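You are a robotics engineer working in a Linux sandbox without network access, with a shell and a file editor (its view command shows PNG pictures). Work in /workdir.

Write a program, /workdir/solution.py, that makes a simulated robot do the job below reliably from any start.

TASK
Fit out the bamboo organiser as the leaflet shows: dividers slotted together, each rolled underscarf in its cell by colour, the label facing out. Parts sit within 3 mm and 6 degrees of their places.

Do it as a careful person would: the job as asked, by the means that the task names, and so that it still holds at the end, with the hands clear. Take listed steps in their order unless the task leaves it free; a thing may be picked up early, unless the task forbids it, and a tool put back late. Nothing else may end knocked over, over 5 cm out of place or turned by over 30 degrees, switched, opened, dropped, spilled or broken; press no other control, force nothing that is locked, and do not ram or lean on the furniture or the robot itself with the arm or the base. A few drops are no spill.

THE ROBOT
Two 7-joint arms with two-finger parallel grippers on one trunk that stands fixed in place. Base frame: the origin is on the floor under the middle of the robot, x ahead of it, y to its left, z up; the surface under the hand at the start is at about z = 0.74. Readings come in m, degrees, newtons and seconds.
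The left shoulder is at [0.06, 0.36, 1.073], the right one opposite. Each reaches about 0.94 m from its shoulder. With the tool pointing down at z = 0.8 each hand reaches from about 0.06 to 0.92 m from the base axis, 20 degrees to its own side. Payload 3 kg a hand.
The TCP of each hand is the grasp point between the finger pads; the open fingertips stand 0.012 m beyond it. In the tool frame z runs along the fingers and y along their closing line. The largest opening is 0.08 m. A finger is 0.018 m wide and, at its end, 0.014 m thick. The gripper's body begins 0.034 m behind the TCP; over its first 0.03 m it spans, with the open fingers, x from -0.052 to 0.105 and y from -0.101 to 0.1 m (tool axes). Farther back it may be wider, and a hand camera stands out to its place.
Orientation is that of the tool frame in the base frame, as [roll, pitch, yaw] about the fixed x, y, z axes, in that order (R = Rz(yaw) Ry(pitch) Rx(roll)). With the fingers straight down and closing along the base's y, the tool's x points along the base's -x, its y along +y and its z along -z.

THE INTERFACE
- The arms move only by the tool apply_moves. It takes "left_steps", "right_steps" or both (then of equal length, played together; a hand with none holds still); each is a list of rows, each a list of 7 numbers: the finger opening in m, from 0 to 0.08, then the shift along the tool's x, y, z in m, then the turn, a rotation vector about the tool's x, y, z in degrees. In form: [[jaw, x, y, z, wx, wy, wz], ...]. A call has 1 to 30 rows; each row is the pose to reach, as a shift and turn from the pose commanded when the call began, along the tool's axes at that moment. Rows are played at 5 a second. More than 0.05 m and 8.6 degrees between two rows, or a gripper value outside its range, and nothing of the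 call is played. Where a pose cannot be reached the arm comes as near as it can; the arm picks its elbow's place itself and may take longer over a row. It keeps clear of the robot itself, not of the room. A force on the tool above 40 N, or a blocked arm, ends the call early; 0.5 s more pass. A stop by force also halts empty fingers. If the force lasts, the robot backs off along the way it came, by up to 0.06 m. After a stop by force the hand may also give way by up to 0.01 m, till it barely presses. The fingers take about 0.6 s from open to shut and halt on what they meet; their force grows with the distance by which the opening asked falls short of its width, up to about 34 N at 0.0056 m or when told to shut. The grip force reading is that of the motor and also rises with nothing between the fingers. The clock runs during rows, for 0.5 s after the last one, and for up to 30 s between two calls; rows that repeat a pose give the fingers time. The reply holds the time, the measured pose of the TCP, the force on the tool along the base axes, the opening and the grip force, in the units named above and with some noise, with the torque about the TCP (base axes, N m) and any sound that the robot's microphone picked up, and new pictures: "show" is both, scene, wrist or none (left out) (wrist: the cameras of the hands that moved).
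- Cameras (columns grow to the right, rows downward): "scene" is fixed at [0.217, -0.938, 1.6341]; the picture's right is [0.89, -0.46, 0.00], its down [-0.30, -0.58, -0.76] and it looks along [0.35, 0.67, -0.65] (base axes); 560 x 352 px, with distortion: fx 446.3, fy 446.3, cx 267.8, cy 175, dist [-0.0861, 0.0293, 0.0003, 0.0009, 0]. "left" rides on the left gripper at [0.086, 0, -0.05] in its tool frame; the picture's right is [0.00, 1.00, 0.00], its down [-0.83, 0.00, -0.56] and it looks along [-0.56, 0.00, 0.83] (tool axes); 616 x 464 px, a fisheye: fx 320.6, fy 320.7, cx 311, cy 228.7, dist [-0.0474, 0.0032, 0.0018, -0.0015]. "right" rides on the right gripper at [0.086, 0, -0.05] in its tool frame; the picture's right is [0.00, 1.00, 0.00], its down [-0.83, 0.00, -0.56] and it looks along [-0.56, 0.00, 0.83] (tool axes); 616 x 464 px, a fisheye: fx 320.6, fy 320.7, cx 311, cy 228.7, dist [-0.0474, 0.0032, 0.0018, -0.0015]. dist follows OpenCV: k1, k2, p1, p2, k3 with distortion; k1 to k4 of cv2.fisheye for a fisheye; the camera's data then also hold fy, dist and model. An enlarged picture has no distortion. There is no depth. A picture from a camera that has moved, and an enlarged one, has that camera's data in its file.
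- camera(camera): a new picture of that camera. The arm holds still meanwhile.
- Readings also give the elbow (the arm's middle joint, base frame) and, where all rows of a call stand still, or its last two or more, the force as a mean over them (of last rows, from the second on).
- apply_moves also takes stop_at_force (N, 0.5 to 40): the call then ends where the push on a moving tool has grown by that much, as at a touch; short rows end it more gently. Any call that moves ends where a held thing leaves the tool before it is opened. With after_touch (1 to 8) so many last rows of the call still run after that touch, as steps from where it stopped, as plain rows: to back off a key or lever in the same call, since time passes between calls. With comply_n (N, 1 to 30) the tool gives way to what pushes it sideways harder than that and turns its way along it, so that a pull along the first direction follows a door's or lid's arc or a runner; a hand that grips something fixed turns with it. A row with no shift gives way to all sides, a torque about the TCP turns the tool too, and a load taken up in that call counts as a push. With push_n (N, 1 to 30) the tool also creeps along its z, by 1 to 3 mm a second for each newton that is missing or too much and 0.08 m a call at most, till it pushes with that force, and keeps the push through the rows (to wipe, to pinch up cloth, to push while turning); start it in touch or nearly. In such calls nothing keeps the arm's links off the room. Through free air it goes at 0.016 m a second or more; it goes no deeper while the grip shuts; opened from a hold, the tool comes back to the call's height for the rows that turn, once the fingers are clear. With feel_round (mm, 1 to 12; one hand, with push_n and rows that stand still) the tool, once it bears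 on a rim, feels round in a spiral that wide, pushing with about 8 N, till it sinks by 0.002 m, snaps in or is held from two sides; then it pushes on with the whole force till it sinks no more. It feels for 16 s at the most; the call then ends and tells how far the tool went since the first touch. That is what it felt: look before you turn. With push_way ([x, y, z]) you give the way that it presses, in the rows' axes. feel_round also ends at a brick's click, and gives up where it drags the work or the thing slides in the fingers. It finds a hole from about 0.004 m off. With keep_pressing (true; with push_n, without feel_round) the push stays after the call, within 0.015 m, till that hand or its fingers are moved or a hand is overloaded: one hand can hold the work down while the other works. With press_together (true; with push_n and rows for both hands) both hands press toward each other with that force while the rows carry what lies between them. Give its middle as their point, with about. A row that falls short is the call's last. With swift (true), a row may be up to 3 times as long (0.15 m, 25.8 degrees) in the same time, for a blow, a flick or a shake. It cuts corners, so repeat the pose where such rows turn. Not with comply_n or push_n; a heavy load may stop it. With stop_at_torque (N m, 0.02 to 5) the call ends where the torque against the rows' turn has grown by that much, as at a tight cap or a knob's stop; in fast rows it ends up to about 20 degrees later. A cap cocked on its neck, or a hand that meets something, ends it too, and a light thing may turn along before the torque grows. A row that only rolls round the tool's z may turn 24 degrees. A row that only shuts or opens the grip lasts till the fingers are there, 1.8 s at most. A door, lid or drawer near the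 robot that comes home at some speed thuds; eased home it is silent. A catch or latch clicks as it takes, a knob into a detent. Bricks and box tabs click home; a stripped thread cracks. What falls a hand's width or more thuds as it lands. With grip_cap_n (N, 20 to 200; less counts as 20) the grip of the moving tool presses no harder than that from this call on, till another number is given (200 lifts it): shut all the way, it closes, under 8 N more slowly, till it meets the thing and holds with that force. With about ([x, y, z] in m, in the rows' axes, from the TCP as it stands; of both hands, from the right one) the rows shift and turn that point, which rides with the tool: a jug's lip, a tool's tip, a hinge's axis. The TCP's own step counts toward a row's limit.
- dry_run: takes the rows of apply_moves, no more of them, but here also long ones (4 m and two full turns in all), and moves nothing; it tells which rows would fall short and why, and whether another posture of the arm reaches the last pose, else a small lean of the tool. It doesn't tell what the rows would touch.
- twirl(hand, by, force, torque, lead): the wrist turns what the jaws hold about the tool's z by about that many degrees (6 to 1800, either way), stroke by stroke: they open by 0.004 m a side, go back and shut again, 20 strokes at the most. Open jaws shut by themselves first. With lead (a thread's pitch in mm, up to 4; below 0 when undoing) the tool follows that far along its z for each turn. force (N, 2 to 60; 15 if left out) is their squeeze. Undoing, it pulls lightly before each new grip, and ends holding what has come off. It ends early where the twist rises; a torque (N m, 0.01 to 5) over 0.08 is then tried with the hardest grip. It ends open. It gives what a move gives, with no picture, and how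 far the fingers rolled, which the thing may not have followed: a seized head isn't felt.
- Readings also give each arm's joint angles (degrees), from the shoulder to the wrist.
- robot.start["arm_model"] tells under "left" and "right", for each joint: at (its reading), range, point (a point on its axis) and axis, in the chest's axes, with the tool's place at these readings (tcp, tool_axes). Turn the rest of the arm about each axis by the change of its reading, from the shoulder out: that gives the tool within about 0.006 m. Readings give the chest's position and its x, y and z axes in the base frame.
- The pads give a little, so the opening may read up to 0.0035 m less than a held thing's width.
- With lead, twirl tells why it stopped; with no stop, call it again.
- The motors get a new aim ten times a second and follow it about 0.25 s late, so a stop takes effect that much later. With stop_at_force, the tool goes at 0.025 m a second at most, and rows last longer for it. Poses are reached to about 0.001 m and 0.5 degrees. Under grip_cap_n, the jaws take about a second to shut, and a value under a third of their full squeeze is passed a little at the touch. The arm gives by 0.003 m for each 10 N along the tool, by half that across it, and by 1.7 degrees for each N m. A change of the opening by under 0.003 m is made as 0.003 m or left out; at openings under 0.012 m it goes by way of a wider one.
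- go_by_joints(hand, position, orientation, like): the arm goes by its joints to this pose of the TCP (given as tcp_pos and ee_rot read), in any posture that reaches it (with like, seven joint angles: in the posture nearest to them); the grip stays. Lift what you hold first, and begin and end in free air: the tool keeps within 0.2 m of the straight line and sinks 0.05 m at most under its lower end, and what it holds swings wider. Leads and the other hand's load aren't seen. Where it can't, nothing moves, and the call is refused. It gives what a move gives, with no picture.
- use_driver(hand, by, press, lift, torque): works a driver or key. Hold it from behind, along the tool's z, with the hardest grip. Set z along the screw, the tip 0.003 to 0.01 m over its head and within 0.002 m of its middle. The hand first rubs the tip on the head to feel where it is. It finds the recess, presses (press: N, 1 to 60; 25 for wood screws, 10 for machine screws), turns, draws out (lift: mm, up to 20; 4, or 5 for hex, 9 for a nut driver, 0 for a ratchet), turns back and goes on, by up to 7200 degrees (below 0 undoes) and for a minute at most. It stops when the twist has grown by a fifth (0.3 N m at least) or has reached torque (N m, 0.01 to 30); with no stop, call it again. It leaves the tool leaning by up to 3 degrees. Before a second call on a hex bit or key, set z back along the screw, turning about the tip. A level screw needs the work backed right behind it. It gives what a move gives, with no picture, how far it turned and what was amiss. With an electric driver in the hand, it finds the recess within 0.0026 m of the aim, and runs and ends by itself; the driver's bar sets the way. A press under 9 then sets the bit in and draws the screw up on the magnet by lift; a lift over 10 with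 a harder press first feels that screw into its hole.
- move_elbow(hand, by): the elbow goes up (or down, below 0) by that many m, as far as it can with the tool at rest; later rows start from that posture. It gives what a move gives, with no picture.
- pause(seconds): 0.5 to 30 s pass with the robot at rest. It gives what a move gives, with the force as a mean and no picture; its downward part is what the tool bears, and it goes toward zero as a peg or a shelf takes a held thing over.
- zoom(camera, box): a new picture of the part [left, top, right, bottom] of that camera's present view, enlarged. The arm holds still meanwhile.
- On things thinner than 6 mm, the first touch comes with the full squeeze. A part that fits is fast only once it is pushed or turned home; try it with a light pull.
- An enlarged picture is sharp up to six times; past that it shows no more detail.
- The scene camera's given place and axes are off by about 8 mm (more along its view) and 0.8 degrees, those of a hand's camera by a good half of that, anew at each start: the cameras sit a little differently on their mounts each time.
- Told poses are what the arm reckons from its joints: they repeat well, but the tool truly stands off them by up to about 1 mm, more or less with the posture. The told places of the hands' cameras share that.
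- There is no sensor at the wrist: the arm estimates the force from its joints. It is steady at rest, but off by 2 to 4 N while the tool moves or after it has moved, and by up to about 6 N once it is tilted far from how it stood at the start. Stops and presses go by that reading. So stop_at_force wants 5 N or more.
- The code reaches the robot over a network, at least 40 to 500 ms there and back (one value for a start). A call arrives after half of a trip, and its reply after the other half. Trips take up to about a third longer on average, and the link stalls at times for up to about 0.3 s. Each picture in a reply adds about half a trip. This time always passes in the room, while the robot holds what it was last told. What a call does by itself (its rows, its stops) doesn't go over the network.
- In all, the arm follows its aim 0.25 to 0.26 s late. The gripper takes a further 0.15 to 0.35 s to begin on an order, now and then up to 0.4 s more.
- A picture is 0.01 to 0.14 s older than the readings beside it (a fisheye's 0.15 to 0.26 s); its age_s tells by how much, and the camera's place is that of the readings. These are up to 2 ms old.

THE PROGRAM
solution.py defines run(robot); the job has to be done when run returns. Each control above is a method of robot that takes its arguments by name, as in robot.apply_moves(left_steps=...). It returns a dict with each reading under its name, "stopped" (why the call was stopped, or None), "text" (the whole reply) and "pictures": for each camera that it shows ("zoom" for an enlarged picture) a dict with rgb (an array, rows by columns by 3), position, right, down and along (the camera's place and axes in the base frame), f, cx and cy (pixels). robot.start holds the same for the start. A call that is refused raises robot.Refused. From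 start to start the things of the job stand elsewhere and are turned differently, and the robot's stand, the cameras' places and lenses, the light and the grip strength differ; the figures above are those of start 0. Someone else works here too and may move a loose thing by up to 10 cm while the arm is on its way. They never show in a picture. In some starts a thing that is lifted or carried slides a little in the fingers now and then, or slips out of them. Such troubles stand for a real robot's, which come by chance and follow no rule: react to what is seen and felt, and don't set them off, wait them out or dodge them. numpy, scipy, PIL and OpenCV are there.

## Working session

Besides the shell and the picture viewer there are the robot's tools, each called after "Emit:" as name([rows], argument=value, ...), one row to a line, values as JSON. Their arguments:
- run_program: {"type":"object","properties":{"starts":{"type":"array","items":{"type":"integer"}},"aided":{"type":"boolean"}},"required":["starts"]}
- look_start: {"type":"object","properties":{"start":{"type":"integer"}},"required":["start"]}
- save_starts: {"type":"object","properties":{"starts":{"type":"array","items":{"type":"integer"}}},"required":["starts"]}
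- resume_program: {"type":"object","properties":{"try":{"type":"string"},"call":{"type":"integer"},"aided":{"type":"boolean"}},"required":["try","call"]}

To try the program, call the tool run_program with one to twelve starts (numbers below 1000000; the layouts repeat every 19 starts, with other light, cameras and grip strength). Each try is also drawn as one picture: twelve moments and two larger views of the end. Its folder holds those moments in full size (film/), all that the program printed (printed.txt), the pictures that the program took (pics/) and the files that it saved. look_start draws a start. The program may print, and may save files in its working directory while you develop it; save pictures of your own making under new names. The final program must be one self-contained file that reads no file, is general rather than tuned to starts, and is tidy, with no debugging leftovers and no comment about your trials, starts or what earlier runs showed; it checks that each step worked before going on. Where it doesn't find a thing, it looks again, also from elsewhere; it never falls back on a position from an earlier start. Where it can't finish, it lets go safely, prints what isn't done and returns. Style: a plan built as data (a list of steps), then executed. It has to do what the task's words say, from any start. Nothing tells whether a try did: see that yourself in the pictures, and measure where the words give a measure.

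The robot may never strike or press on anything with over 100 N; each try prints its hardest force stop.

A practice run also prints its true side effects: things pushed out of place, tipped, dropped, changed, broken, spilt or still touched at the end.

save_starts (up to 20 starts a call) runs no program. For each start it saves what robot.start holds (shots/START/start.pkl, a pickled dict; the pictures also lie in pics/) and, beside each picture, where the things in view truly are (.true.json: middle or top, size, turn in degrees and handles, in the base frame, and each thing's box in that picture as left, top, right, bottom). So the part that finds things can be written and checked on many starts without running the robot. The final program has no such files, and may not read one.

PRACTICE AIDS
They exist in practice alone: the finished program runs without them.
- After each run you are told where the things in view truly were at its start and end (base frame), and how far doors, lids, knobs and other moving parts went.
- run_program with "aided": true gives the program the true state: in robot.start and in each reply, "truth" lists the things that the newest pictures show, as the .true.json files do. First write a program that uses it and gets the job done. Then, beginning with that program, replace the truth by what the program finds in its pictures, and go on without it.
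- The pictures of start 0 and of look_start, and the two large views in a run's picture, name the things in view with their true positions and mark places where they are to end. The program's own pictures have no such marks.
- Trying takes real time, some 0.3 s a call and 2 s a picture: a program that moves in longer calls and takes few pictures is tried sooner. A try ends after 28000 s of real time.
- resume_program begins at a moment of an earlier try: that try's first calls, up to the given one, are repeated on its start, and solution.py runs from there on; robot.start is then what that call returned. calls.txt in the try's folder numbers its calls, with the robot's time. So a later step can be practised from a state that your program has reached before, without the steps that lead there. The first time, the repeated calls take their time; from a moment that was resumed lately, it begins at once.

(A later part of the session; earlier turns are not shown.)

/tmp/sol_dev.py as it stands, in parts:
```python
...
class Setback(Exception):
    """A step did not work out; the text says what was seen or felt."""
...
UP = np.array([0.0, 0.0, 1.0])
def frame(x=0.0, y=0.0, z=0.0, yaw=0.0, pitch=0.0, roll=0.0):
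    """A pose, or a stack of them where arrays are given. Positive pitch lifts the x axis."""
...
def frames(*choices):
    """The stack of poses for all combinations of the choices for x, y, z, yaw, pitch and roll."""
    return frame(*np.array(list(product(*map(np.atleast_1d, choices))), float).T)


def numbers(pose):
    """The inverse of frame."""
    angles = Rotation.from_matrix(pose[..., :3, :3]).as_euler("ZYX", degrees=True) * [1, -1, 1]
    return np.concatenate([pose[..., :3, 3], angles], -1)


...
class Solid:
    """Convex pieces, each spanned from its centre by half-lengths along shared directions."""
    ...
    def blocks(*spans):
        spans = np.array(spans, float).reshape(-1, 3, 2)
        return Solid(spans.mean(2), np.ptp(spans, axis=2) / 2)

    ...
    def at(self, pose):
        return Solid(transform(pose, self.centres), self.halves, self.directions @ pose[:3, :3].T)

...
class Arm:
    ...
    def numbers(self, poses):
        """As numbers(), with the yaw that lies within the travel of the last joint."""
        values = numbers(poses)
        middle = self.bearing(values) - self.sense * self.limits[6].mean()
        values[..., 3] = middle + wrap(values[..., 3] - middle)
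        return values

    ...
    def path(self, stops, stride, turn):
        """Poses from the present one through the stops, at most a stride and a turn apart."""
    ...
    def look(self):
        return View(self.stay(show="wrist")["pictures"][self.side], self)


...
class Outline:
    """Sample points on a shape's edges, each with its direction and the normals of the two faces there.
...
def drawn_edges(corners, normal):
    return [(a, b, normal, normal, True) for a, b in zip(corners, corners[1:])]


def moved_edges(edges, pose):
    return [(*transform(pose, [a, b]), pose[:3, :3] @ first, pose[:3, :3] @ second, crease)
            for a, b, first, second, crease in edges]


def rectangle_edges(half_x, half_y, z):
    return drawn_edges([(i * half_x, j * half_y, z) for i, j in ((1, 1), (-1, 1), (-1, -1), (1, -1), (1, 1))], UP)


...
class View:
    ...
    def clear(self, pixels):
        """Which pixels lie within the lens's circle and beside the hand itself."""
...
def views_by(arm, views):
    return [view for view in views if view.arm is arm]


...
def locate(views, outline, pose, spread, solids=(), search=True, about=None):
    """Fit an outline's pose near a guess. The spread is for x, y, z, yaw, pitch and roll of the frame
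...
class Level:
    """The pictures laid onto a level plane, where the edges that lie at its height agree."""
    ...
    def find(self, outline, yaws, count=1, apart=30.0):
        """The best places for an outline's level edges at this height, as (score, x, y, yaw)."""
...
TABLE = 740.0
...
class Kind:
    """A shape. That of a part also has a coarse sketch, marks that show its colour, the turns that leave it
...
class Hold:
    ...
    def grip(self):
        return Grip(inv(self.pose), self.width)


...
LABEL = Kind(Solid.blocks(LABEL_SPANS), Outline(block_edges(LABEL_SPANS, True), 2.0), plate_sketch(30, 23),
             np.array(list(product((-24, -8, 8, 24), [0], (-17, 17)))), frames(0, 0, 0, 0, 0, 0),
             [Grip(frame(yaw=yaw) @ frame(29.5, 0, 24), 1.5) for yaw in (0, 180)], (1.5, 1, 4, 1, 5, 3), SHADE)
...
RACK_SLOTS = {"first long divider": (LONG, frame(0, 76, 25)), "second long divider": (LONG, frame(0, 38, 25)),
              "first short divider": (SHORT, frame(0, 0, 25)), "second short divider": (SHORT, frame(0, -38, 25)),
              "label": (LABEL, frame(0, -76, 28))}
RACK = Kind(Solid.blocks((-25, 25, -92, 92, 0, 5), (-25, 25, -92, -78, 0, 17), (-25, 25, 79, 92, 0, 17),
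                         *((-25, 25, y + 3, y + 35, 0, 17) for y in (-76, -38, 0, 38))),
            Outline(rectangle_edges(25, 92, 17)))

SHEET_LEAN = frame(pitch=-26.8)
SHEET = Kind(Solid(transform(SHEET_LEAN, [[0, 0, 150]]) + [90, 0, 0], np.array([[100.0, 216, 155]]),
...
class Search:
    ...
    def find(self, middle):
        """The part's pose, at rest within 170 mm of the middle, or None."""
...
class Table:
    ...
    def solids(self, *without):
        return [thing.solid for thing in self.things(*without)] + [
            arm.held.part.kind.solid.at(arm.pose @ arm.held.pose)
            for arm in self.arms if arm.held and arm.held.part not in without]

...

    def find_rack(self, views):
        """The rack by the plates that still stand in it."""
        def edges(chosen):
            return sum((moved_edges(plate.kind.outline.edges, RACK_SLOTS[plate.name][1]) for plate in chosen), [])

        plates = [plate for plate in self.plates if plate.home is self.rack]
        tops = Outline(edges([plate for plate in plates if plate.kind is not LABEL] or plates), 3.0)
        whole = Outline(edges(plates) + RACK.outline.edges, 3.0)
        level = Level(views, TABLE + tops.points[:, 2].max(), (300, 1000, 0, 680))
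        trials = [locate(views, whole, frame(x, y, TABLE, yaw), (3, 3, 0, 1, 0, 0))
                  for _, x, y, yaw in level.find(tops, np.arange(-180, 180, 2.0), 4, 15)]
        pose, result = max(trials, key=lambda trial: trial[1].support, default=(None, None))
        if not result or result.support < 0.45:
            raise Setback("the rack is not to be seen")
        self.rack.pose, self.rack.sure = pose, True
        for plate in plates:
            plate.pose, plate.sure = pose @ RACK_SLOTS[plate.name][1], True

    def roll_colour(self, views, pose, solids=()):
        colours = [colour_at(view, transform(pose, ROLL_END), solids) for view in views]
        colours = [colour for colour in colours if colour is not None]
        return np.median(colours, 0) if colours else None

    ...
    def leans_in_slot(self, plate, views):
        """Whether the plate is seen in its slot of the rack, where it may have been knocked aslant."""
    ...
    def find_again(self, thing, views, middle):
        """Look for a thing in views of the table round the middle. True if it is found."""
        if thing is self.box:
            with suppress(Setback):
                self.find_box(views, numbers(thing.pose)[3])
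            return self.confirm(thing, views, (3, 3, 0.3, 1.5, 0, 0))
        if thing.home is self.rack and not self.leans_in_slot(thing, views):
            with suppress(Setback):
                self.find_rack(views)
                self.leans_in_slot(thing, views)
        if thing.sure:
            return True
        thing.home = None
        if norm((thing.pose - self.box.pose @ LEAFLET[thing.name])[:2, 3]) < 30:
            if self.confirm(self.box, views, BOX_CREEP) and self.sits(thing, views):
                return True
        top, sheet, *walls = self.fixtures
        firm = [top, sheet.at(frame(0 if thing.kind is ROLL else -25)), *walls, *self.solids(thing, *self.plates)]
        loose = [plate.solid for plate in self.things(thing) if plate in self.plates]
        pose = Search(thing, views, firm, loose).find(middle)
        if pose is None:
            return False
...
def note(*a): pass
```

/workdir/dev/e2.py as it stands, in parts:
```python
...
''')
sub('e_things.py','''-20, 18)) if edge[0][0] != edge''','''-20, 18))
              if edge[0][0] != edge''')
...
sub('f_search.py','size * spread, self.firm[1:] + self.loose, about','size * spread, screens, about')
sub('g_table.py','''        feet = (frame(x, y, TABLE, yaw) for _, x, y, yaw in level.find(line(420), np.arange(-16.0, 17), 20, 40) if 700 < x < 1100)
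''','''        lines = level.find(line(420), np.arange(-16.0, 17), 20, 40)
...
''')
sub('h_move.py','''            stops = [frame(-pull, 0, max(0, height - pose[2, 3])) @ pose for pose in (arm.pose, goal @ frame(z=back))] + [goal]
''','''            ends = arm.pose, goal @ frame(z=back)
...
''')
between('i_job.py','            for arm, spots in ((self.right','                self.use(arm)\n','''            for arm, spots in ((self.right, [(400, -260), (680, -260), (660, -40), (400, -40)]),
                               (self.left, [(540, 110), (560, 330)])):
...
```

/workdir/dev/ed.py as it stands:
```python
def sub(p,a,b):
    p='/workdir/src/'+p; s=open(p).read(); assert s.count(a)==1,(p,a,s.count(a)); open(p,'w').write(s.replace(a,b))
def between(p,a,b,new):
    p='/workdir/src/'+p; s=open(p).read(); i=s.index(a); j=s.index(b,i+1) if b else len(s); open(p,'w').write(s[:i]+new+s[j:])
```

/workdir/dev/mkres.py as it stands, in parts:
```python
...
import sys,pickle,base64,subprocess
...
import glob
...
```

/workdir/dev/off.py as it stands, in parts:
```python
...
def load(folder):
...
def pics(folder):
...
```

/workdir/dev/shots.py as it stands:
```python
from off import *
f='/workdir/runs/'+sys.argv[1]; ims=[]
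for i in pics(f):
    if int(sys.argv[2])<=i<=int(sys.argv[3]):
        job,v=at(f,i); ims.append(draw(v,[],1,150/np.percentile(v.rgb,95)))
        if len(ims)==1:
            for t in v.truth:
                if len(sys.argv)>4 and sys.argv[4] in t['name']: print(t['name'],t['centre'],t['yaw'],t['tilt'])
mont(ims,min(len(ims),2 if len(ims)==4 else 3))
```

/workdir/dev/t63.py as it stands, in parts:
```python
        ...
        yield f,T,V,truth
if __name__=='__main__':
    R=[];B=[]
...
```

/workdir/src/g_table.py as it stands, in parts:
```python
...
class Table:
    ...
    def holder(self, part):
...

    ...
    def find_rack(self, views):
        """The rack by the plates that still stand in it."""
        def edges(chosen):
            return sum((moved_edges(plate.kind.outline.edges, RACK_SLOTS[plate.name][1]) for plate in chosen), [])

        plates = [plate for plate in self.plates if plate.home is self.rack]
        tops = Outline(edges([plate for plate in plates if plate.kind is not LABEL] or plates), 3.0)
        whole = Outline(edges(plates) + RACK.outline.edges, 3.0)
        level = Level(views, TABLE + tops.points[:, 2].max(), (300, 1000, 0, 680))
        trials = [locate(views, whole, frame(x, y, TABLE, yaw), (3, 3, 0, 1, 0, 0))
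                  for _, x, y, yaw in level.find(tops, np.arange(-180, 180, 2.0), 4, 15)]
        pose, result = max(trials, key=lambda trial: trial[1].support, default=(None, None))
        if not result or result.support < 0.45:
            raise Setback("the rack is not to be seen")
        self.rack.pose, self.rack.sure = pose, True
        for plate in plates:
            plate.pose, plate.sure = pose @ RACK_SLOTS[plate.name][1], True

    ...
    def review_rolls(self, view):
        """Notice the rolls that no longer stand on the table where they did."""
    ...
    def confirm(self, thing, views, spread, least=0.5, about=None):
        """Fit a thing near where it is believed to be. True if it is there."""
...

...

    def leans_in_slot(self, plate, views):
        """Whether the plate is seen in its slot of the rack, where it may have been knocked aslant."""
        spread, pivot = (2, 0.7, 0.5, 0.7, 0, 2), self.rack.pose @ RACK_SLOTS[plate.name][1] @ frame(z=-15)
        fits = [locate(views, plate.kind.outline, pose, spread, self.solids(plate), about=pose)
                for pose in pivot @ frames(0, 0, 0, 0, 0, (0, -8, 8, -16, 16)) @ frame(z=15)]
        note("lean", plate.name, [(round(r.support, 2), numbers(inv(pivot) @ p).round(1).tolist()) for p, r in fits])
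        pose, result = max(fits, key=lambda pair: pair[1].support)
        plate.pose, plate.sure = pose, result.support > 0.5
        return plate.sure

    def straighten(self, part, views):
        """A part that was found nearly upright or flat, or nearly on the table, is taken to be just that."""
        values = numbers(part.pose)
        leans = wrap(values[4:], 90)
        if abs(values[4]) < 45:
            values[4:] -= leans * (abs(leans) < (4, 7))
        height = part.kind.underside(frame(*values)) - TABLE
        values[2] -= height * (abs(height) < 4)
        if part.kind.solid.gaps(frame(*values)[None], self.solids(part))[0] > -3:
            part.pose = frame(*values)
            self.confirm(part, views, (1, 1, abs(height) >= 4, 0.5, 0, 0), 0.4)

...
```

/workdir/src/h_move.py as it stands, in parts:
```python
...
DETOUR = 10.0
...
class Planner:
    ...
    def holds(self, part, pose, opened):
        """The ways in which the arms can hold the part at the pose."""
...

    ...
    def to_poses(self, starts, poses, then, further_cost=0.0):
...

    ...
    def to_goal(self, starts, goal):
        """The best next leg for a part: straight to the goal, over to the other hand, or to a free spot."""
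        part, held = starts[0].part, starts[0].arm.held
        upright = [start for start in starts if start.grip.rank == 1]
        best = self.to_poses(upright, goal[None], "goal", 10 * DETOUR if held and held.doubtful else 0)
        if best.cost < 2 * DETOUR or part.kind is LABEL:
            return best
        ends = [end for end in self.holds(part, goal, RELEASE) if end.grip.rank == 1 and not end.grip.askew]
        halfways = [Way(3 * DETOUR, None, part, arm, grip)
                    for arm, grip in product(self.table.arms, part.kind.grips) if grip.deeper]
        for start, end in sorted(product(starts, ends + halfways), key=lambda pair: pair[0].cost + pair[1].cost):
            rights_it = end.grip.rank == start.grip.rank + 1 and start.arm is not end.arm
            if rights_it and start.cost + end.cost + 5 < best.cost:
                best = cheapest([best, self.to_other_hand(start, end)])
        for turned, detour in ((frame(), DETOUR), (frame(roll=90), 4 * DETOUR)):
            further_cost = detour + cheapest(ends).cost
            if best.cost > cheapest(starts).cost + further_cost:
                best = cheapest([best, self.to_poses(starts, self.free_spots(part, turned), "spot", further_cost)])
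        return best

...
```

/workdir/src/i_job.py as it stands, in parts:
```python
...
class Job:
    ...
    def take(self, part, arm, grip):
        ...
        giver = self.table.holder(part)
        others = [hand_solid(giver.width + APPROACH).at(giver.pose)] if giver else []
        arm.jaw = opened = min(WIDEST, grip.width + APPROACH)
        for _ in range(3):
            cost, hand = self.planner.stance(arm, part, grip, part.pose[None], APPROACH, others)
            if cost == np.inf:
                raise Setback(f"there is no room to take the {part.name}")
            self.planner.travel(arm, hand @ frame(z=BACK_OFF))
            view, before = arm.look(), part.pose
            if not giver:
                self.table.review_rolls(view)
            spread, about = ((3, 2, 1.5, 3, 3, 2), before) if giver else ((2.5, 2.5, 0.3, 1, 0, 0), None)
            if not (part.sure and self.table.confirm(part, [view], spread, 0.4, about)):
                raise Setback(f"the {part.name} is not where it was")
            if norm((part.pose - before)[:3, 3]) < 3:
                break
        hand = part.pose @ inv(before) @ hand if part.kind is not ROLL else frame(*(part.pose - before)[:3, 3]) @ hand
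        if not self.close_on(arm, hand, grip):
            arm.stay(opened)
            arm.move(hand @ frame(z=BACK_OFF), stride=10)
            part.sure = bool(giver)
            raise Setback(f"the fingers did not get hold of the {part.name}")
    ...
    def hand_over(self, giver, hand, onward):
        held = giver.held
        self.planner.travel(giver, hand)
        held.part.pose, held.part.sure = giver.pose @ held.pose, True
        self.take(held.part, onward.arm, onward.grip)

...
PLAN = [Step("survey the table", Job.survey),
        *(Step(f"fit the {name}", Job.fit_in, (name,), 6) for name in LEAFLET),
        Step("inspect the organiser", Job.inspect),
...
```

View /tmp/m.png

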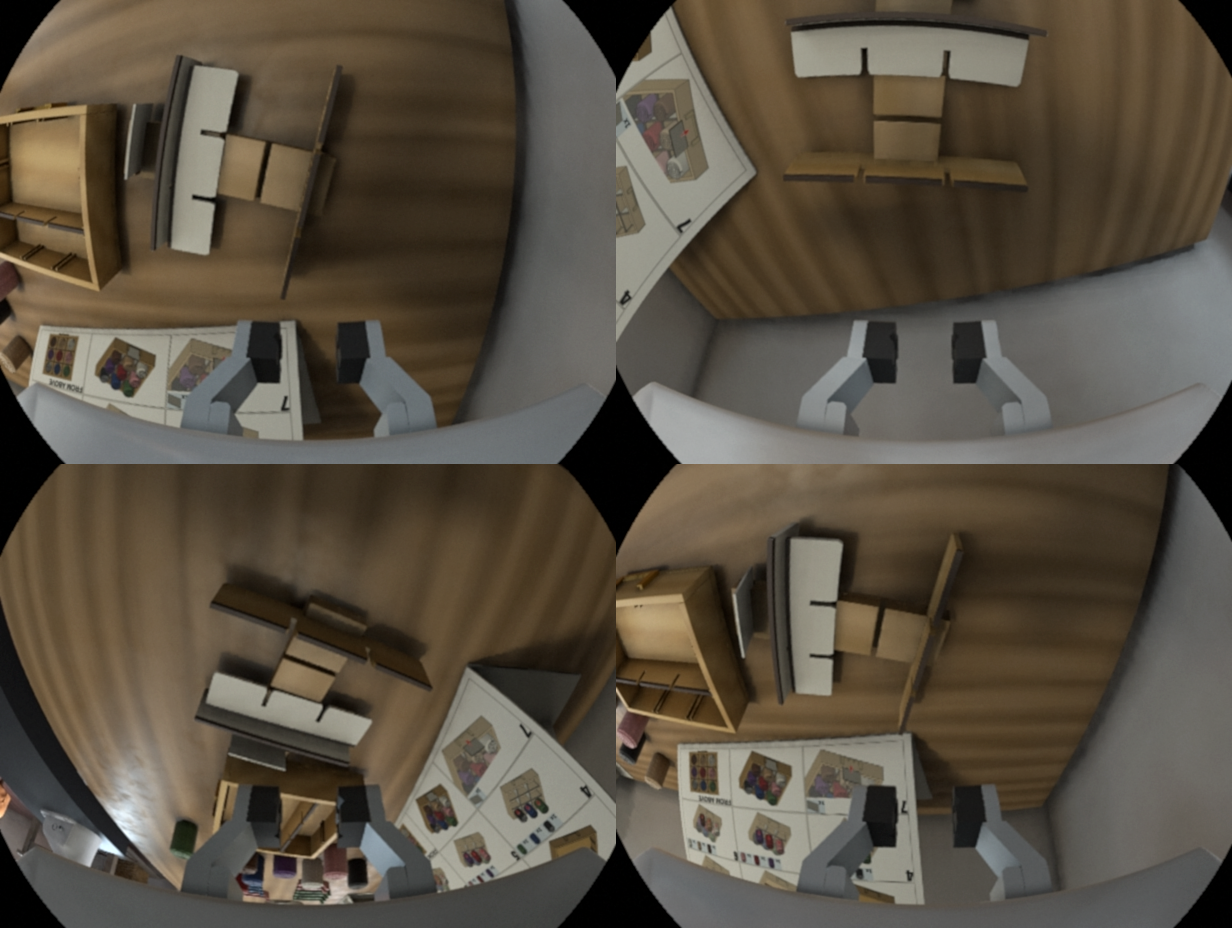

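```bash
cd /workdir/dev; cat > t70.py <<'EOF'
from off import *
import sol_dev
f='/workdir/runs/041_start123'
def get(a,b):
    job,_=at(f,a); V=[]
    for i in [i for i in pics(f) if a<=i<=b]:
        j,v=at(f,i); v.arm=getattr(job,v.arm.side); V.append(v)
    return job,V
if __name__=='__main__':
  for a,b in ((39,47),(64,71),(101,109)):
    job,V=get(a,b); T=job.table; print(a,len(V),'rack believed',numbers(T.rack.pose).round(1),[(p.name,p.sure) for p in T.plates if p.home is T.rack])
    def edges(chosen): return sum((moved_edges(plate.kind.outline.edges, RACK_SLOTS[plate.name][1]) for plate in chosen), [])
    plates=[p for p in T.plates if p.home is T.rack]
    tops=Outline(edges([p for p in plates if p.kind is not LABEL]),3.); whole=Outline(edges(plates)+RACK.outline.edges,3.)
    level=Level(V,TABLE+45,(300,1000,0,680))
    for s,x,y,yaw in level.find(tops,np.arange(-180,180,2.),4,15):
        P,r=locate(V,whole,frame(x,y,TABLE,yaw),(3,3,0,1,0,0)); print('  ',round(s,2),numbers(P).round(1),round(r.support,2),[round(locate(V,p.kind.outline,P@RACK_SLOTS[p.name][1],(2,.7,.5,.7,0,2),about=P@RACK_SLOTS[p.name][1])[1].support,2) for p in plates])
    level=Level(V,TABLE+17,(300,1000,0,680))
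    O=Outline(sum((moved_edges(rectangle_edges(25,16.5,17),frame(0,y+19)) for y in (-76,-38,0,38)),[])+drawn_edges([(-25,92,17),(25,92,17)],UP)+drawn_edges([(-25,-92,17),(25,-92,17)],UP),3.)
    for s,x,y,yaw in level.find(O,numbers(T.rack.pose)[3]+np.arange(-90,90,2.),3,10):
        P,r=locate(V,O,frame(x,y,TABLE,yaw),(3,3,0,1,0,0)); print('  R',round(s,2),numbers(P).round(1),round(r.support,2))
EOF
python t70.py
```

```text
39 4 rack believed [613.7 258.5 740.  -26.   -0.    0. ] [('first long divider', True), ('first short divider', True), ('second short divider', True), ('label', True)]
   0.49 [614.  258.9 740.  -25.7  -0.    0. ] 0.51 [0.75, 0.74, 0.71, 0.5]
   0.35 [597.4 225.  740.  154.8  -0.    0. ] 0.32 [0.13, 0.74, 0.74, 0.2]
   0.27 [642.  288.2 740.  153.5  -0.    0. ] 0.23 [0.39, 0.2, 0.66, 0.11]
   0.26 [626.2 169.4 740.  -25.2  -0.    0. ] 0.22 [0.39, 0.28, 0.13, 0.06]
  R 0.36 [613.8 258.4 740.  -25.9  -0.    0. ] 0.54
  R 0.23 [632.8 297.5 740.  -26.   -0.    0. ] 0.32
  R 0.22 [647.5 326.7 740.  -26.9  -0.    0. ] 0.38
64 4 rack believed [613.7 258.5 740.  -26.   -0.    0. ] [('first long divider', True), ('first short divider', True), ('second short divider', True), ('label', True)]
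   0.46 [617.2 269.7 740.  -16.6  -0.    0. ] 0.46 [0.71, 0.4, 0.45, 0.66]
   0.34 [607.2 233.1 740.  164.4  -0.    0. ] 0.27 [0.13, 0.46, 0.38, 0.24]
   0.33 [673.5 253.6 740.  -15.9  -0.    0. ] 0.27 [0.44, 0.3, 0.46, 0.26]
   0.31 [661.6 217.9 740.  164.2  -0.    0. ] 0.21 [0.14, 0.47, 0.35, 0.16]
  R 0.35 [617.1 269.2 740.  -16.4  -0.    0. ] 0.5
  R 0.27 [627.8 305.7 740.  -16.3  -0.    0. ] 0.42
  R 0.24 [606.4 232.7 740.  -16.3  -0.    0. ] 0.36
101 4 rack believed [613.7 258.5 740.  -26.   -0.    0. ] [('first long divider', False), ('first short divider', True), ('second short divider', True), ('label', True)]
   0.36 [640.5 251.7 740.  -17.4  -0.    0. ] 0.4 [0.69, 0.23, 0.49, 0.44]
   0.3 [627.3 210.6 740.  -17.6  -0.    0. ] 0.24 [0.05, 0.49, 0.43, 0.49]
   0.3 [663.  284.6 740.  162.6  -0.    0. ] 0.23 [0.34, 0.13, 0.61, 0.05]
   0.3 [639.1 292.  740.  162.6  -0.    0. ] 0.23 [0.32, 0.13, 0.63, 0.06]
  R 0.41 [640.4 251.6 740.  -17.4  -0.    0. ] 0.6
  R 0.33 [651.8 287.8 740.  -17.4  -0.    0. ] 0.45
  R 0.27 [629.3 215.3 740.  -17.2  -0.    0. ] 0.46
```

```bash
cd /workdir/dev; cat > e3.py <<'EOF'
from ed import *
between('g_table.py','    def find_rack(','    def roll_colour(','''    def find_rack(self, views, known=None):
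        """The rack by the plates that still stand in it. From a known pose it has not turned far."""
        def edges(chosen):
            return sum((moved_edges(plate.kind.outline.edges, RACK_SLOTS[plate.name][1]) for plate in chosen), [])

        plates = [plate for plate in self.plates if plate.home is self.rack]
        tops = Outline(edges([plate for plate in plates if plate.kind is not LABEL]) or RACK.outline.edges, 3.0)
        whole = Outline(edges(plates) + RACK.outline.edges, 3.0)
        level = Level(views, TABLE + tops.points[:, 2].max(), (300, 1000, 0, 680))
        yaws = np.arange(-180, 180, 2.0) if known is None else numbers(known)[3] + np.arange(-44, 45, 2.0)
        guesses = [frame(x, y, TABLE, yaw) for _, x, y, yaw in level.find(tops, yaws, 4, 15)]
        trials = [locate(views, whole, guess, (3, 3, 0, 1, 0, 0)) for guess in [*guesses, known] if guess is not None]
        note("rack", [(round(r.support, 2), numbers(p)[[0, 1, 3]].round().tolist()) for p, r in trials])
        pose, result = max(trials, key=lambda trial: trial[1].support, default=(None, None))
        if not result or result.support < 0.38:
            raise Setback("the rack is not to be seen")
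        self.rack.pose, self.rack.sure = pose, True
        for plate in plates:
            plate.pose, plate.sure = pose @ RACK_SLOTS[plate.name][1], True

''')
between('g_table.py','        if thing.home is self.rack and not self.leans_in_slot','        thing.home = None\n','''        if norm(middle - self.rack.pose[:2, 3]) < 150:
            with suppress(Setback):
                self.find_rack(views, self.rack.pose)
        if thing.home is self.rack and self.leans_in_slot(thing, views):
            return True
''')
between('e_things.py','RACK = Kind(','SHEET_LEAN =','''RACK_BLOCKS = [(-92, -78), *((y + 2.5, y + 35.5) for y in (-76, -38, 0, 38)), (78.5, 92)]
RACK = Kind(Solid.blocks((-25, 25, -92, 92, 0, 5), *((-25, 25, a + 0.5, b - 0.5, 0, 17) for a, b in RACK_BLOCKS)),
            Outline([edge for a, b in RACK_BLOCKS
                     for edge in moved_edges(rectangle_edges(25, (b - a) / 2, 17), frame(0, (a + b) / 2))]))

''')
EOF
PYTHONPATH=. python e3.py; cat > t71.py <<'EOF'
from off import *
import sol_dev
sol_dev.note=lambda *a: print('   ',*a) if a[0]=='rack' else None
def get(f,a,b):
    job,_=at(f,b+1); V=[]
    for i in [i for i in pics(f) if a<=i<=b]:
        j,v=at(f,i); v.arm=getattr(job,v.arm.side); V.append(v)
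    return job,V
f='/workdir/runs/041_start123'
for a,b in ((39,47),(64,71),(101,109)):
    job,V=get(f,a,b); T=job.table; T.find_rack(V,T.rack.pose)
for p in T.plates[:4]: p.home=None
T.find_rack(V,frame(613,258,740,-26))
for f in sorted(glob.glob('/workdir/runs/04[01]*')):
    L=pickle.load(open(f+'/log.pkl','rb')); b=max(i for i,e in enumerate(L) if e[3] and e[3]['step']=='survey the table')
    job,V=get(f,1,b); T=job.table; old=T.rack.pose; print(f[-3:],end='')
    T.find_rack(views_by(job.left,V)); assert abs(numbers(inv(old)@T.rack.pose)).max()<1,numbers(inv(old)@T.rack.pose)
EOF
python t71.py | cut -c1-150
```

```text
    rack [(0.52, [614.0, 259.0, -26.0]), (0.22, [627.0, 169.0, -25.0]), (0.24, [594.0, 185.0, -25.0]), (0.25, [597.0, 225.0, -26.0]), (0.52, [614.0, 2
    rack [(0.47, [617.0, 269.0, -16.0]), (0.24, [674.0, 253.0, -16.0]), (0.18, [641.0, 188.0, -15.0]), (0.14, [668.0, 166.0, -12.0]), (0.17, [611.0, 2
    rack [(0.33, [631.0, 214.0, -15.0]), (0.22, [655.0, 167.0, -12.0]), (0.36, [640.0, 252.0, -18.0]), (0.27, [656.0, 327.0, -17.0]), (0.18, [621.0, 2Traceback (most recent call last):
  File "/workdir/dev/t71.py", line 11, in <module>
    job,V=get(f,a,b); T=job.table; T.find_rack(V,T.rack.pose)
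                                   ~~~~~~~~~~~^^^^^^^^^^^^^^^
  File "/tmp/sol_dev.py", line 1011, in find_rack
    raise Setback("the rack is not to be seen")
sol_dev.Setback: the rack is not to be seen
```

```bash
cd /workdir/dev; sed -i 's/job,_=at(f,b+1)/job,_=at(f,b+(a==1))/' t71.py; sed -i 's/^T.find_rack(V,frame(613,258,740,-26))/with suppress(Setback): T.find_rack(V,frame(613,258,740,-26))\nT.plates[4].home=None\nwith suppress(Setback): T.find_rack(V,frame(613,258,740,-26))/' t71.py; python t71.py | sed 's/\.0\b//g' | cut -c1-170
```

```text
    rack [(0.52, [614, 259, -26]), (0.22, [627, 169, -25]), (0.24, [594, 185, -25]), (0.25, [597, 225, -26]), (0.52, [614, 259, -26])]
    rack [(0.47, [617, 269, -16]), (0.24, [674, 253, -16]), (0.18, [641, 188, -15]), (0.14, [668, 166, -12]), (0.17, [611, 262, -25])]
    rack [(0.43, [640, 252, -17]), (0.29, [627, 215, -19]), (0.19, [658, 166, -17]), (0.23, [662, 122, -16]), (0.16, [617, 259, -24])]
    rack [(0.51, [640, 252, -17]), (0.37, [652, 288, -17]), (0.45, [629, 215, -17]), (0.29, [663, 324, -17]), (0.2, [616, 261, -24])]
    rack [(0.59, [640, 252, -17]), (0.41, [652, 288, -17]), (0.51, [629, 215, -17]), (0.34, [663, 324, -17]), (0.21, [613, 262, -24])]
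112    rack [(0.63, [693, 283, 26]), (0.48, [664, 311, -154]), (0.46, [709, 249, 26]), (0.44, [659, 351, -154])]
113    rack [(0.64, [666, 332, -16]), (0.47, [664, 372, 164]), (0.43, [656, 295, -16]), (0.39, [725, 355, 165])]
114    rack [(0.64, [570, 332, -3]), (0.49, [559, 371, 177]), (0.48, [585, 369, 177]), (0.46, [568, 294, -3])]
115    rack [(0.72, [621, 285, 28]), (0.53, [591, 312, -152]), (0.5, [638, 251, 28]), (0.36, [567, 257, 28])]
116    rack [(0.63, [713, 387, -8]), (0.48, [705, 427, 172]), (0.45, [708, 350, -8]), (0.46, [724, 462, 172])]
117    rack [(0.63, [707, 329, 20]), (0.44, [721, 294, 20]), (0.47, [682, 360, -160]), (0.37, [744, 383, -159])]
118    rack [(0.62, [632, 360, -22]), (0.46, [618, 324, -22]), (0.48, [658, 390, 158]), (0.36, [687, 337, -22])]
119    rack [(0.71, [708, 312, -12]), (0.57, [703, 352, 168]), (0.56, [700, 275, -12]), (0.5, [724, 386, 168])]
120    rack [(0.66, [708, 335, 8]), (0.52, [689, 371, -172]), (0.46, [713, 298, 8]), (0.47, [698, 411, -172])]
121    rack [(0.61, [492, 426, -8]), (0.44, [486, 388, -8]), (0.5, [484, 466, 172]), (0.42, [443, 471, 172])]
122    rack [(0.61, [690, 395, -35]), (0.44, [668, 364, -35]), (0.48, [722, 419, 145]), (0.37, [741, 359, -35])]
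123    rack [(0.68, [614, 259, -26]), (0.52, [618, 299, 154]), (0.49, [642, 287, 154]), (0.47, [597, 224, -26])]
124    rack [(0.7, [758, 339, 26]), (0.51, [774, 304, 26]), (0.54, [729, 367, -154]), (0.39, [702, 311, 27])]
125    rack [(0.67, [602, 329, 19]), (0.5, [577, 360, -161]), (0.46, [614, 293, 19]), (0.45, [578, 400, -161])]
126    rack [(0.68, [627, 314, 14]), (0.48, [637, 277, 14]), (0.52, [605, 347, -166]), (0.38, [663, 362, -165])]
127    rack [(0.69, [766, 333, 17]), (0.5, [777, 297, 17]), (0.52, [743, 366, -163]), (0.48, [744, 406, -163])]
```

```bash
cd /workdir/dev; PYTHONPATH=. python - <<'EOF'
from ed import *
between('e_things.py','RACK_BLOCKS =','SHEET_LEAN =','''RACK = Kind(Solid.blocks((-25, 25, -92, 92, 0, 5), (-25, 25, -92, -78, 0, 17), (-25, 25, 79, 92, 0, 17),
                         *((-25, 25, y + 3, y + 35, 0, 17) for y in (-76, -38, 0, 38))),
            Outline(rectangle_edges(25, 92, 17)))

''')
EOF
python t71.py | sed 's/\.0\b//g; s/, \[[^]]*\]//3g' | cut -c1-170
```

```text
    rack [(0.51, [614, 259, -26]), (0.22, [626, 169, -25]), (0.22), (0.24), (0.51)]
    rack [(0.46, [617, 270, -17]), (0.26, [674, 253, -16]), (0.16), (0.13), (0.18)]
    rack [(0.4, [641, 252, -17]), (0.23, [627, 211, -18]), (0.18), (0.23), (0.14)]
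    rack [(0.23, [827, 213, 8]), (0.2, [778, 205, 6]), (0.24), (0.18), (0.15)]
    rack [(0.29, [828, 213, 7]), (0.26, [780, 206, 5]), (0.27), (0.2), (0.17)]
112    rack [(0.65, [693, 283, 26]), (0.48, [664, 312, -154]), (0.47), (0.44)]
113    rack [(0.67, [666, 332, -16]), (0.47, [664, 372, 164]), (0.44), (0.38)]
114    rack [(0.67, [570, 332, -3]), (0.51, [559, 371, 177]), (0.47), (0.48)]
115    rack [(0.74, [621, 285, 28]), (0.54, [591, 312, -152]), (0.52), (0.36)]
116    rack [(0.65, [713, 387, -8]), (0.49, [705, 427, 172]), (0.46), (0.48)]
117    rack [(0.65, [707, 329, 20]), (0.45, [721, 294, 20]), (0.48), (0.39)]
118    rack [(0.64, [632, 360, -22]), (0.47, [618, 324, -22]), (0.49), (0.36)]
119    rack [(0.74, [708, 312, -12]), (0.59, [703, 352, 168]), (0.57), (0.52)]
120    rack [(0.69, [708, 335, 8]), (0.52, [689, 371, -172]), (0.46), (0.48)]
121    rack [(0.64, [492, 426, -8]), (0.45, [486, 388, -8]), (0.53), (0.47)]
122    rack [(0.63, [689, 395, -35]), (0.45, [668, 364, -35]), (0.48), (0.38)]
123    rack [(0.69, [614, 259, -26]), (0.53, [618, 298, 154]), (0.49), (0.47)]
124    rack [(0.73, [758, 339, 26]), (0.52, [774, 304, 26]), (0.56), (0.4)]
125    rack [(0.68, [602, 329, 19]), (0.49, [577, 360, -161]), (0.47), (0.45)]
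126    rack [(0.71, [627, 314, 14]), (0.5, [637, 277, 14]), (0.54), (0.41)]
127    rack [(0.71, [766, 333, 17]), (0.51, [777, 297, 17]), (0.53), (0.49)]
```

```bash
cd /workdir/dev; PYTHONPATH=. python - <<'EOF'
from ed import *
sub('g_table.py','''if plate.kind is not LABEL]) or RACK.outline.edges, 3.0)''','''if plate.kind is not LABEL] or plates), 3.0)''')
sub('g_table.py','result.support < 0.38:','result.support < (0.45 if known is None else 0.35):')
sub('g_table.py','''        if norm(middle - self.rack.pose[:2, 3]) < 150:''','''        if any(plate.home is self.rack for plate in self.plates) and norm(middle - self.rack.pose[:2, 3]) < 250:''')
EOF
cd ..; python dev/mkres.py 041_start123 38
```

```text
1751 solution.py
```

Emit:
resume_program(try="041_start123", call=38, aided=true)

```text
start 123: the program ran to its end; ended at 325 s after 80 calls; force stops 0; side effects: none; picture: runs/042_start123/film.png
truly, at the start (base frame, m): bamboo organiser middle [0.632, 0.031, 0.765], turned -101.0 degrees; long divider middle [0.646, 0.328, 0.765], turned -26.0 degrees; short divider middle [0.613, 0.26, 0.765], turned -26.0 degrees; long divider middle [0.63, 0.294, 0.765], turned -26.0 degrees; short divider middle [0.597, 0.225, 0.765], turned -26.0 degrees; label card middle [0.58, 0.191, 0.768], turned -26.0 degrees; rolled underscarf middle [0.716, -0.231, 0.774], turned -10.0 degrees; rolled underscarf middle [0.905, -0.236, 0.774], turned 125.0 degrees; rolled underscarf middle [0.579, -0.142, 0.774], turned -167.0 degrees; rolled underscarf middle [0.751, -0.147, 0.774], turned -56.0 degrees; rolled underscarf middle [0.553, -0.349, 0.774], turned -26.0 degrees; rolled underscarf middle [0.654, -0.152, 0.774], turned -26.0 degrees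; rolled underscarf middle [0.464, -0.109, 0.774], turned -147.0 degrees; rolled underscarf middle [0.591, -0.237, 0.774], turned -95.0 degrees; rolled underscarf middle [0.816, -0.234, 0.774], turned 47.0 degrees; divider rack middle [0.613, 0.26, 0.748], turned -116.0 degrees
truly, at the end (base frame, m): bamboo organiser middle [0.632, 0.031, 0.765], turned -101.0 degrees; long divider middle [0.633, 0.326, 0.765], turned -36.0 degrees; short divider middle [0.4, -0.038, 0.76], turned 0.0 degrees; long divider middle [0.635, -0.017, 0.792], turned 1.0 degrees; short divider middle [0.4, 0.04, 0.76], turned -179.0 degrees; label card middle [0.541, 0.199, 0.767], turned -36.0 degrees; rolled underscarf middle [0.716, -0.231, 0.774], turned -10.0 degrees; rolled underscarf middle [0.905, -0.236, 0.774], turned 125.0 degrees; rolled underscarf middle [0.579, -0.142, 0.774], turned -167.0 degrees; rolled underscarf middle [0.751, -0.147, 0.774], turned -56.0 degrees; rolled underscarf middle [0.553, -0.349, 0.774], turned -26.0 degrees; rolled underscarf middle [0.654, -0.152, 0.774], turned -26.0 degrees; rolled underscarf middle [0.464, -0.109, 0.774], turned -147.0 degrees; rolled underscarf middle [0.591, -0.237, 0.774], turned -95.0 degrees; rolled underscarf middle [0.816, -0.234, 0.774], turned 47.0 degrees
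#30 fit the second long divider: the left hand fell short of its aim
#59 fit the second long divider: the second long divider is not where it was
#63 fit the second long divider: the second long divider is not where it was
#67 fit the second long divider: the second long divider is not where it was
#71 fit the second long divider: the second long divider is not where it was
#75 fit the second long divider: the second long divider is not where it was
#80 Not done: fit the second long divider; fit the first long divider; fit the second short divider; fit the first short divider; fit the green roll; fit the blue roll; fit the black roll; fit the pink roll; fit the red roll; fit the purple roll; fit the white roll; fit the tan roll; fit the brown roll; fit the label; inspect the organiser; clear the hands
#80 cpu 25 real 133
```

```bash
cd /workdir/dev; cat > tr2.py <<'EOF'
import pickle,numpy as np,sys
L=pickle.load(open('/workdir/runs/%s/log.pkl'%sys.argv[1],'rb')); last={}
for i,(n,kw,r,st) in enumerate(L):
    if not int(sys.argv[2])<=i<=int(sys.argv[3]): continue
    s='left' if 'left_steps' in kw or kw.get('hand')=='left' else 'right'
    if 'push_n' in kw or r.get('stopped') or len(sys.argv)>4: print(i,s[0],len(kw.get(s+'_steps',[])),'wipe' if 'push_n' in kw else '',(r.get('stopped') or '')[28:70],[round(c*1000) for c in r[s+'_tcp_pos']],r[s+'_force'],r[s+'_width'])
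    if r.get('pictures') and r.get('truth'):
        t={(x['name'][:5],tuple(round(c*1000) for c in x['centre']),round(x['yaw']),x.get('tilt')) for x in r['truth'] if any(w in x['name'] for w in('divider','label'))}
        new=[x for x in t if x not in last]; last.update(dict.fromkeys(t))
        if new: print(i,'   ',*sorted(new))
EOF
python tr2.py 042_start123 0 80 | cut -c1-230; grep -v check ../runs/042_start123/notes.txt | cut -c1-150 | head -14; python shots.py 042_start123 59 63
```

```text
0 r 0  : the held thing left the tool; the comman [440, -361, 1179] [-0.3, 0.3, -0.5] 0.08
2     ('divid', (613, 260, 748), -116, 0) ('label', (580, 191, 768), -26, 0) ('long ', (646, 328, 765), -26, 0) ('long ', (664, 214, 763), -25, 63) ('short', (596, 224, 765), -26, 6) ('short', (614, 260, 765), -25, 1)
18     ('divid', (612, 256, 748), -115, 0) ('label', (578, 186, 768), -25, 4) ('long ', (644, 326, 765), -25, 0) ('long ', (660, 208, 754), -25, 90) ('short', (399, 41, 852), 180, 1) ('short', (612, 257, 765), -25, 0)
20 l 16  ): the force on the tool changed by as muc [453, 40, 776] [-3.0, -1.2, 0.6] 0.0032
27     ('short', (400, 40, 760), -179, 0)
28 l 30  ): the force on the tool changed by as muc [717, 182, 763] [-1.4, -1.2, 1.1] 0.0
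29 l 13 wipe  [673, 170, 763] [2.7, 1.5, 8.5] 0.0
33     ('divid', (587, 265, 748), -126, 0) ('label', (541, 199, 767), -36, 15) ('long ', (618, 206, 754), -36, 90) ('long ', (633, 326, 765), -36, 0) ('short', (588, 264, 765), -36, 0)
46     ('short', (401, -39, 851), 0, 0)
48 l 16  ): the force on the tool changed by as muc [398, -40, 776] [-1.8, 0.1, 0.8] 0.0032
52     ('short', (400, -38, 760), 0, 0)
59     ('long ', (635, -10, 988), -6, 45)
63     ('long ', (635, -11, 987), -6, 45)
67     ('long ', (634, -11, 987), -6, 45)
71     ('long ', (634, -11, 988), -6, 45)
77 l 30  ): the held thing left the tool; the comma [620, 1, 815] [-0.9, 0.0, -1.8] 0.0
#8 rack [(0.51, [614.0, 259.0, -26.0]), (0.22, [629.0, 168.0, -25.0]), (0.15, [660.0, 168.0, -12.0]), (0.23, [604.0, 180.0, -25.0]), (0.51, [614.0, 25
#8 cand (0.088, [665.0, 212.0, 764.0, 156.0, 10.0, -60.0]) 0.15
#8 found second long divider [665.  212.3 764.3 155.6   9.6 -60. ] True
#39 rack [(0.53, [588.0, 264.0, -36.0]), (0.3, [642.0, 225.0, -36.0]), (0.33, [542.0, 298.0, -36.0]), (0.14, [595.0, 164.0, -31.0]), (0.14, [609.0, 25
#39 cand (0.184, [619.0, 206.0, 755.0, 144.0, 8.0, -85.0]) 0.28
#39 found second long divider [618.2 205.8 754.2 143.7   7.5 -90. ] True
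```

View /tmp/m.png

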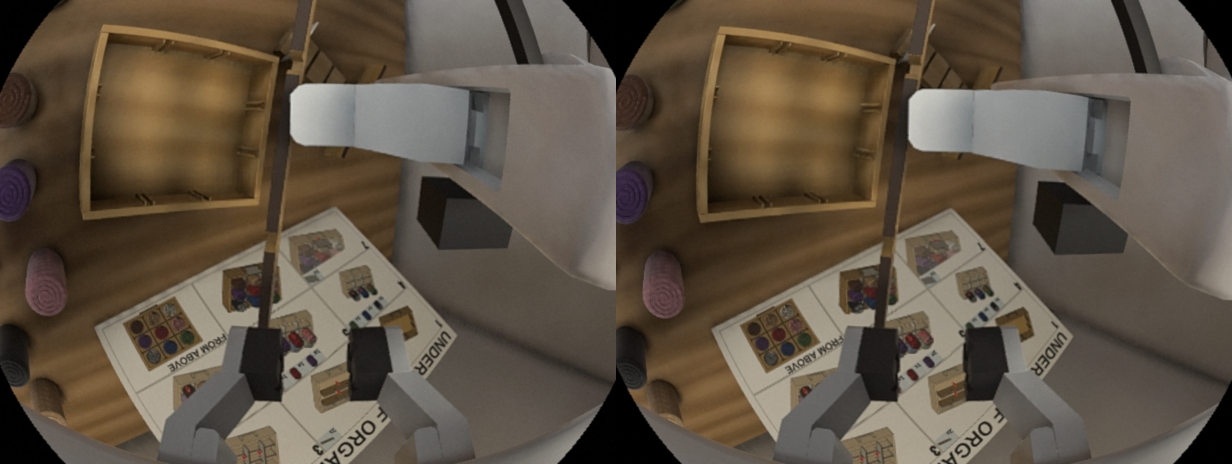

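```bash
cd /workdir/dev; cat > t72.py <<'EOF'
from off import *
def at2(f,i,f0):
    L=pickle.load(open(f+'/log.pkl','rb')); L0=pickle.load(open(f0+'/log.pkl','rb'))[0]
    if 'arm_model' not in L[0][2]: L[0]=L0
    at.__defaults__[0].clear(); at.__defaults__[0][f]=L
    return at(f,i)
C=[('042_start123',59,'041_start123')]
for f in sorted(glob.glob('/workdir/runs/0[1234]*')):
    if not os.path.exists(f+'/log.pkl') or f<'/workdir/runs/018': continue
    L=pickle.load(open(f+'/log.pkl','rb'))
    if 'arm_model' not in L[0][2] and not glob.glob('/workdir/runs/*_'+f.split('_')[-1]+'/log.pkl'): continue
    for i,e in enumerate(L):
        if e[3] and e[2].get('pictures') and 'things' in e[3]:
            s=list(e[2]['pictures'])[0]; o='left' if s=='right' else 'right'
            if e[3]['arms'][o][4] and abs(e[2][o+'_tcp_pos'][1])<.1: C.append((f.split('/')[-1],i,sorted(glob.glob('/workdir/runs/*_'+f.split('_')[-1]+'/log.pkl'))[0].split('/')[-2]))
pickle.dump(C,open('/tmp/ho.pkl','wb'))
for f,i,f0 in C:
    if f=='042_start123' and i>59: continue
    try: job,v=at2('/workdir/runs/'+f,i,'/workdir/runs/'+f0)
    except Exception as e: continue
    T=job.table; g=[a for a in job.arms if a.held][0]; p=g.held.part; P=g.pose@g.held.pose
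    out=[]
    Q,r=locate([v],p.kind.outline,P,(3,2,1.5,3,3,2),T.solids(p),about=P); out.append('old %.2f %s'%(r.support,numbers(inv(g.pose)@Q@inv(g.held.pose)).round(0)))
    R=[locate([v],p.kind.outline,g.pose@frame(pitch=a)@g.held.pose,(2,1,2,1,3,3),T.solids(p),about=g.pose) for a in (0,-6,6,-12,12)]
    Q,r=max(R,key=lambda x:x[1].support); out.append('new %s %s'%(np.array([x[1].support for x in R]),numbers(inv(g.pose)@Q@inv(g.held.pose)).round(0)))
    print(f[:3],f[9:],i,p.name[-9:],g.held.width,*out)
EOF
python t72.py 2>&1 | sed 's/  */ /g' | cut -c1-170 | tail -30
```

```text
018 88 231 lack roll 45 old 0.79 [-1. -0. -0. -0. -0. 0.] new [0.8 0.79 0.82 0.37 0.33] [-2. -0. -0. -0. -0. 0.]
020 90 56 g divider 40 old 0.67 [-1. -1. -0. -1. 0. 3.] new [0.62 0.65 0.62 0.3 0.63] [-1. -0. -2. 0. 0. -1.]
020 90 133 t divider 40 old 0.87 [-0. -1. 1. 1. 0. 2.] new [0.86 0.84 0.86 0.83 0.86] [-0. -0. 0. 0. 0. -1.]
020 90 179 t divider 40 old 0.84 [-0. 0. -2. -1. 0. 1.] new [0.85 0.85 0.85 0.78 0.32] [-0. -0. -2. -0. 0. 1.]
020 92 62 g divider 40 old 0.67 [-0. 0. 1. 0. -1. 0.] new [0.72 0.7 0.73 0.71 0.32] [-0. -0. 1. 0. -1. 2.]
020 93 57 g divider 40 old 0.23 [-2. 5. 0. 4. 1. -0.] new [0.24 0.12 0.12 0.1 0.14] [-1. 0. -0. -0. 1. 0.]
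020 93 61 g divider 40 old 0.24 [-2. 0. -2. -0. 1. -2.] new [0.19 0.11 0.16 0.17 0.15] [-2. 0. -2. -0. 0. -3.]
020 93 65 g divider 40 old 0.17 [-2. 2. -2. 2. 0. -0.] new [0.17 0.12 0.16 0.1 0.12] [-1. -0. -2. 0. 0. -0.]
020 93 69 g divider 40 old 0.26 [-2. 5. 0. 4. 1. -1.] new [0.21 0.12 0.18 0.14 0.09] [-1. -0. -2. 0. 0. -0.]
020 93 73 g divider 40 old 0.26 [-2. 2. -3. 1. -0. -1.] new [0.27 0.13 0.18 0.16 0.1 ] [-1. -0. -2. 0. 0. -0.]
020 95 220 t divider 40 old 0.87 [ 1. -0. -1. -0. -0. 1.] new [0.87 0.87 0.87 0.25 0.88] [ 2. -0. -2. 0. -0. -2.]
021 91 101 t divider 40 old 0.87 [ 1. -2. 1. -2. 0. 0.] new [0.9 0.88 0.82 0.23 0.19] [-0. 0. 1. -0. 0. 0.]
022 91 96 t divider 40 old 0.72 [ 1. -1. 1. -1. 3. -0.] new [0.74 0.81 0.82 0.24 0.82] [ 0. 0. 0. 0. 3. -3.]
022 91 98 t divider 40 old 0.87 [-1. 2. 1. 2. 3. -1.] new [0.84 0.84 0.88 0.2 0.88] [-1. 0. 1. -0. 3. -1.]
025 91 27 t divider 40 old 0.88 [ 0. -0. 1. -0. 0. 0.] new [0.87 0.87 0.88 0.29 0.22] [ 0. 0. 1. -0. 0. 0.]
026 94 24 g divider 40 old 0.87 [-3. -1. 1. 0. -0. 1.] new [0.78 0.6 0.81 0.86 0.74] [-2. -0. 1. -0. -0. 1.]
027 95 72 t divider 40 old 0.91 [-0. -1. -0. -1. 0. -0.] new [0.93 0.87 0.91 0.91 0.94] [-1. 0. -0. -0. 0. 0.]
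028 95 29 t divider 40 old 0.92 [-2. -1. -0. 1. -0. -0.] new [0.89 0.87 0.87 0.83 0.29] [-2. 0. -0. 0. -0. -0.]
031 101 57 g divider 40 old 0.85 [-0. -1. -2. 1. 0. -1.] new [0.73 0.74 0.76 0.72 0.23] [ 1. -0. -1. -0. 0. -0.]
031 101 123 g divider 40 old 0.73 [-1. -1. -1. 1. -0. -1.] new [0.76 0.69 0.77 0.72 0.25] [-1. -0. -1. 0. 0. -1.]
031 96 79 g divider 40 old 0.74 [-1. -2. 0. 1. -4. 0.] new [0.69 0.68 0.73 0.55 0.32] [-1. -0. -0. -0. -4. 0.]
031 96 81 g divider 40 old 0.73 [-1. -0. 0. -0. -4. 0.] new [0.71 0.73 0.71 0.72 0.29] [-1. -0. 0. -0. -4. 0.]
031 97 170 t divider 40 old 0.79 [-1. -2. -3. 2. 1. -1.] new [0.78 0.77 0.79 0.73 0.67] [-1. -0. -3. 0. 1. -0.]
031 98 78 g divider 40 old 0.82 [-1. -3. 0. 3. -0. -1.] new [0.78 0.76 0.77 0.55 0.57] [-2. 0. -0. 0. -0. 0.]
031 99 168 t divider 40 old 0.88 [-1. 0. 0. -0. -0. -2.] new [0.88 0.88 0.88 0.89 0.24] [-1. -0. 0. -0. -0. -2.]
032 98 54 t divider 40 old 0.82 [-1. -1. -1. -0. 0. -0.] new [0.82 0.52 0.8 0.2 0.83] [-1. -0. -0. -0. 0. 0.]
033 101 53 t divider 40 old 0.81 [-0. -2. 0. -2. 0. -0.] new [0.8 0.74 0.8 0.26 0.81] [-1. -0. 0. -0. 0. -0.]
034 97 10 t divider 40 old 0.79 [ 1. -1. -2. 1. 1. -1.] new [0.75 0.81 0.77 0.76 0.35] [-1. -0. -3. -0. 1. 2.]
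041 123 80 g divider 40 old 0.70 [-1. 0. 0. 1. 1. 1.] new [0.59 0.55 0.67 0.29 0.67] [ 0. -0. 0. -0. 1. 1.]
042 123 59 g divider 40 old 0.24 [ 2. -1. -4. 4. -1. 2.] new [0.21 0.5 0.2 0.59 0.16] [ 0. -0. -6. 1. -9. 5.]
```

```bash
cd /workdir/dev; cat > e4.py <<'EOF'
from ed import *
between('g_table.py','    def leans_in_slot(','    def straighten(','''    def confirm_any(self, part, views, guesses, spread):
        """Fit a part from each of several guesses. True if the best of the fits holds."""
        fits = [locate(views, part.kind.outline, guess, spread, self.solids(part), about=guess) for guess in guesses]
        note("any", part.name, [round(r.support, 2) for p, r in fits])
        pose, result = max(fits, key=lambda pair: pair[1].support)
        part.sure = result.support > 0.5
        part.pose = pose if part.sure else part.pose
        return part.sure

    def leans_in_slot(self, plate, views):
        """Whether the plate is seen in its slot of the rack, where it may have been knocked aslant."""
        leans = frame(z=-15) @ frame(roll=(0, -8, 8, -16, 16)) @ frame(z=15)
        guesses = self.rack.pose @ RACK_SLOTS[plate.name][1] @ leans
        return self.confirm_any(plate, views, guesses, (2, 0.7, 0.5, 0.7, 0, 2))

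    def waits(self, part, view):
        """Whether a part is seen ready to be taken, where it stood or in the hand that offers it."""
        giver = self.holder(part)
        if not giver:
            self.review_rolls(view)
            return part.sure and self.confirm(part, [view], (2.5, 2.5, 0.3, 1, 0, 0), 0.4)
        swung = giver.pose @ frames(0, 0, (0, -6), 0, (-12, -8, -4, 0, 4, 8, 12), 0) @ giver.held.pose
        return (self.confirm(part, [view], (3, 2, 1.5, 3, 3, 2), 0.4, part.pose)
                or self.confirm_any(part, [view], swung, (2, 2, 1.5, 2, 2, 2)))

''')
between('i_job.py','            view, before = arm.look(), part.pose','                raise Setback(f"the {part.name} is not where it was")','''            before = part.pose
            if not self.table.waits(part, arm.look()):
''')
sub('i_job.py','''        held.part.pose, held.part.sure = giver.pose @ held.pose, True
''','''        held.part.pose, held.part.sure, held.doubtful = giver.pose @ held.pose, True, True
''')
sub('h_move.py','''        upright = [start for start in starts if start.grip.rank == 1]
        best = self.to_poses(upright, goal[None], "goal", 10 * DETOUR if held and held.doubtful else 0)
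''','''        direct = [replace(start, cost=10 * DETOUR) for start in starts] if held and held.doubtful else starts
        best = self.to_poses([start for start in direct if start.grip.rank == 1], goal[None], "goal")
''')
sub('h_move.py','product(starts, ends + halfways)','product(direct, ends + halfways)')
sub('i_job.py','(name,), 6)','(name,), 8)')
EOF
PYTHONPATH=. python e4.py; cd ..; python dev/mkres.py 042_start123 57
```

```text
1763 solution.py
```

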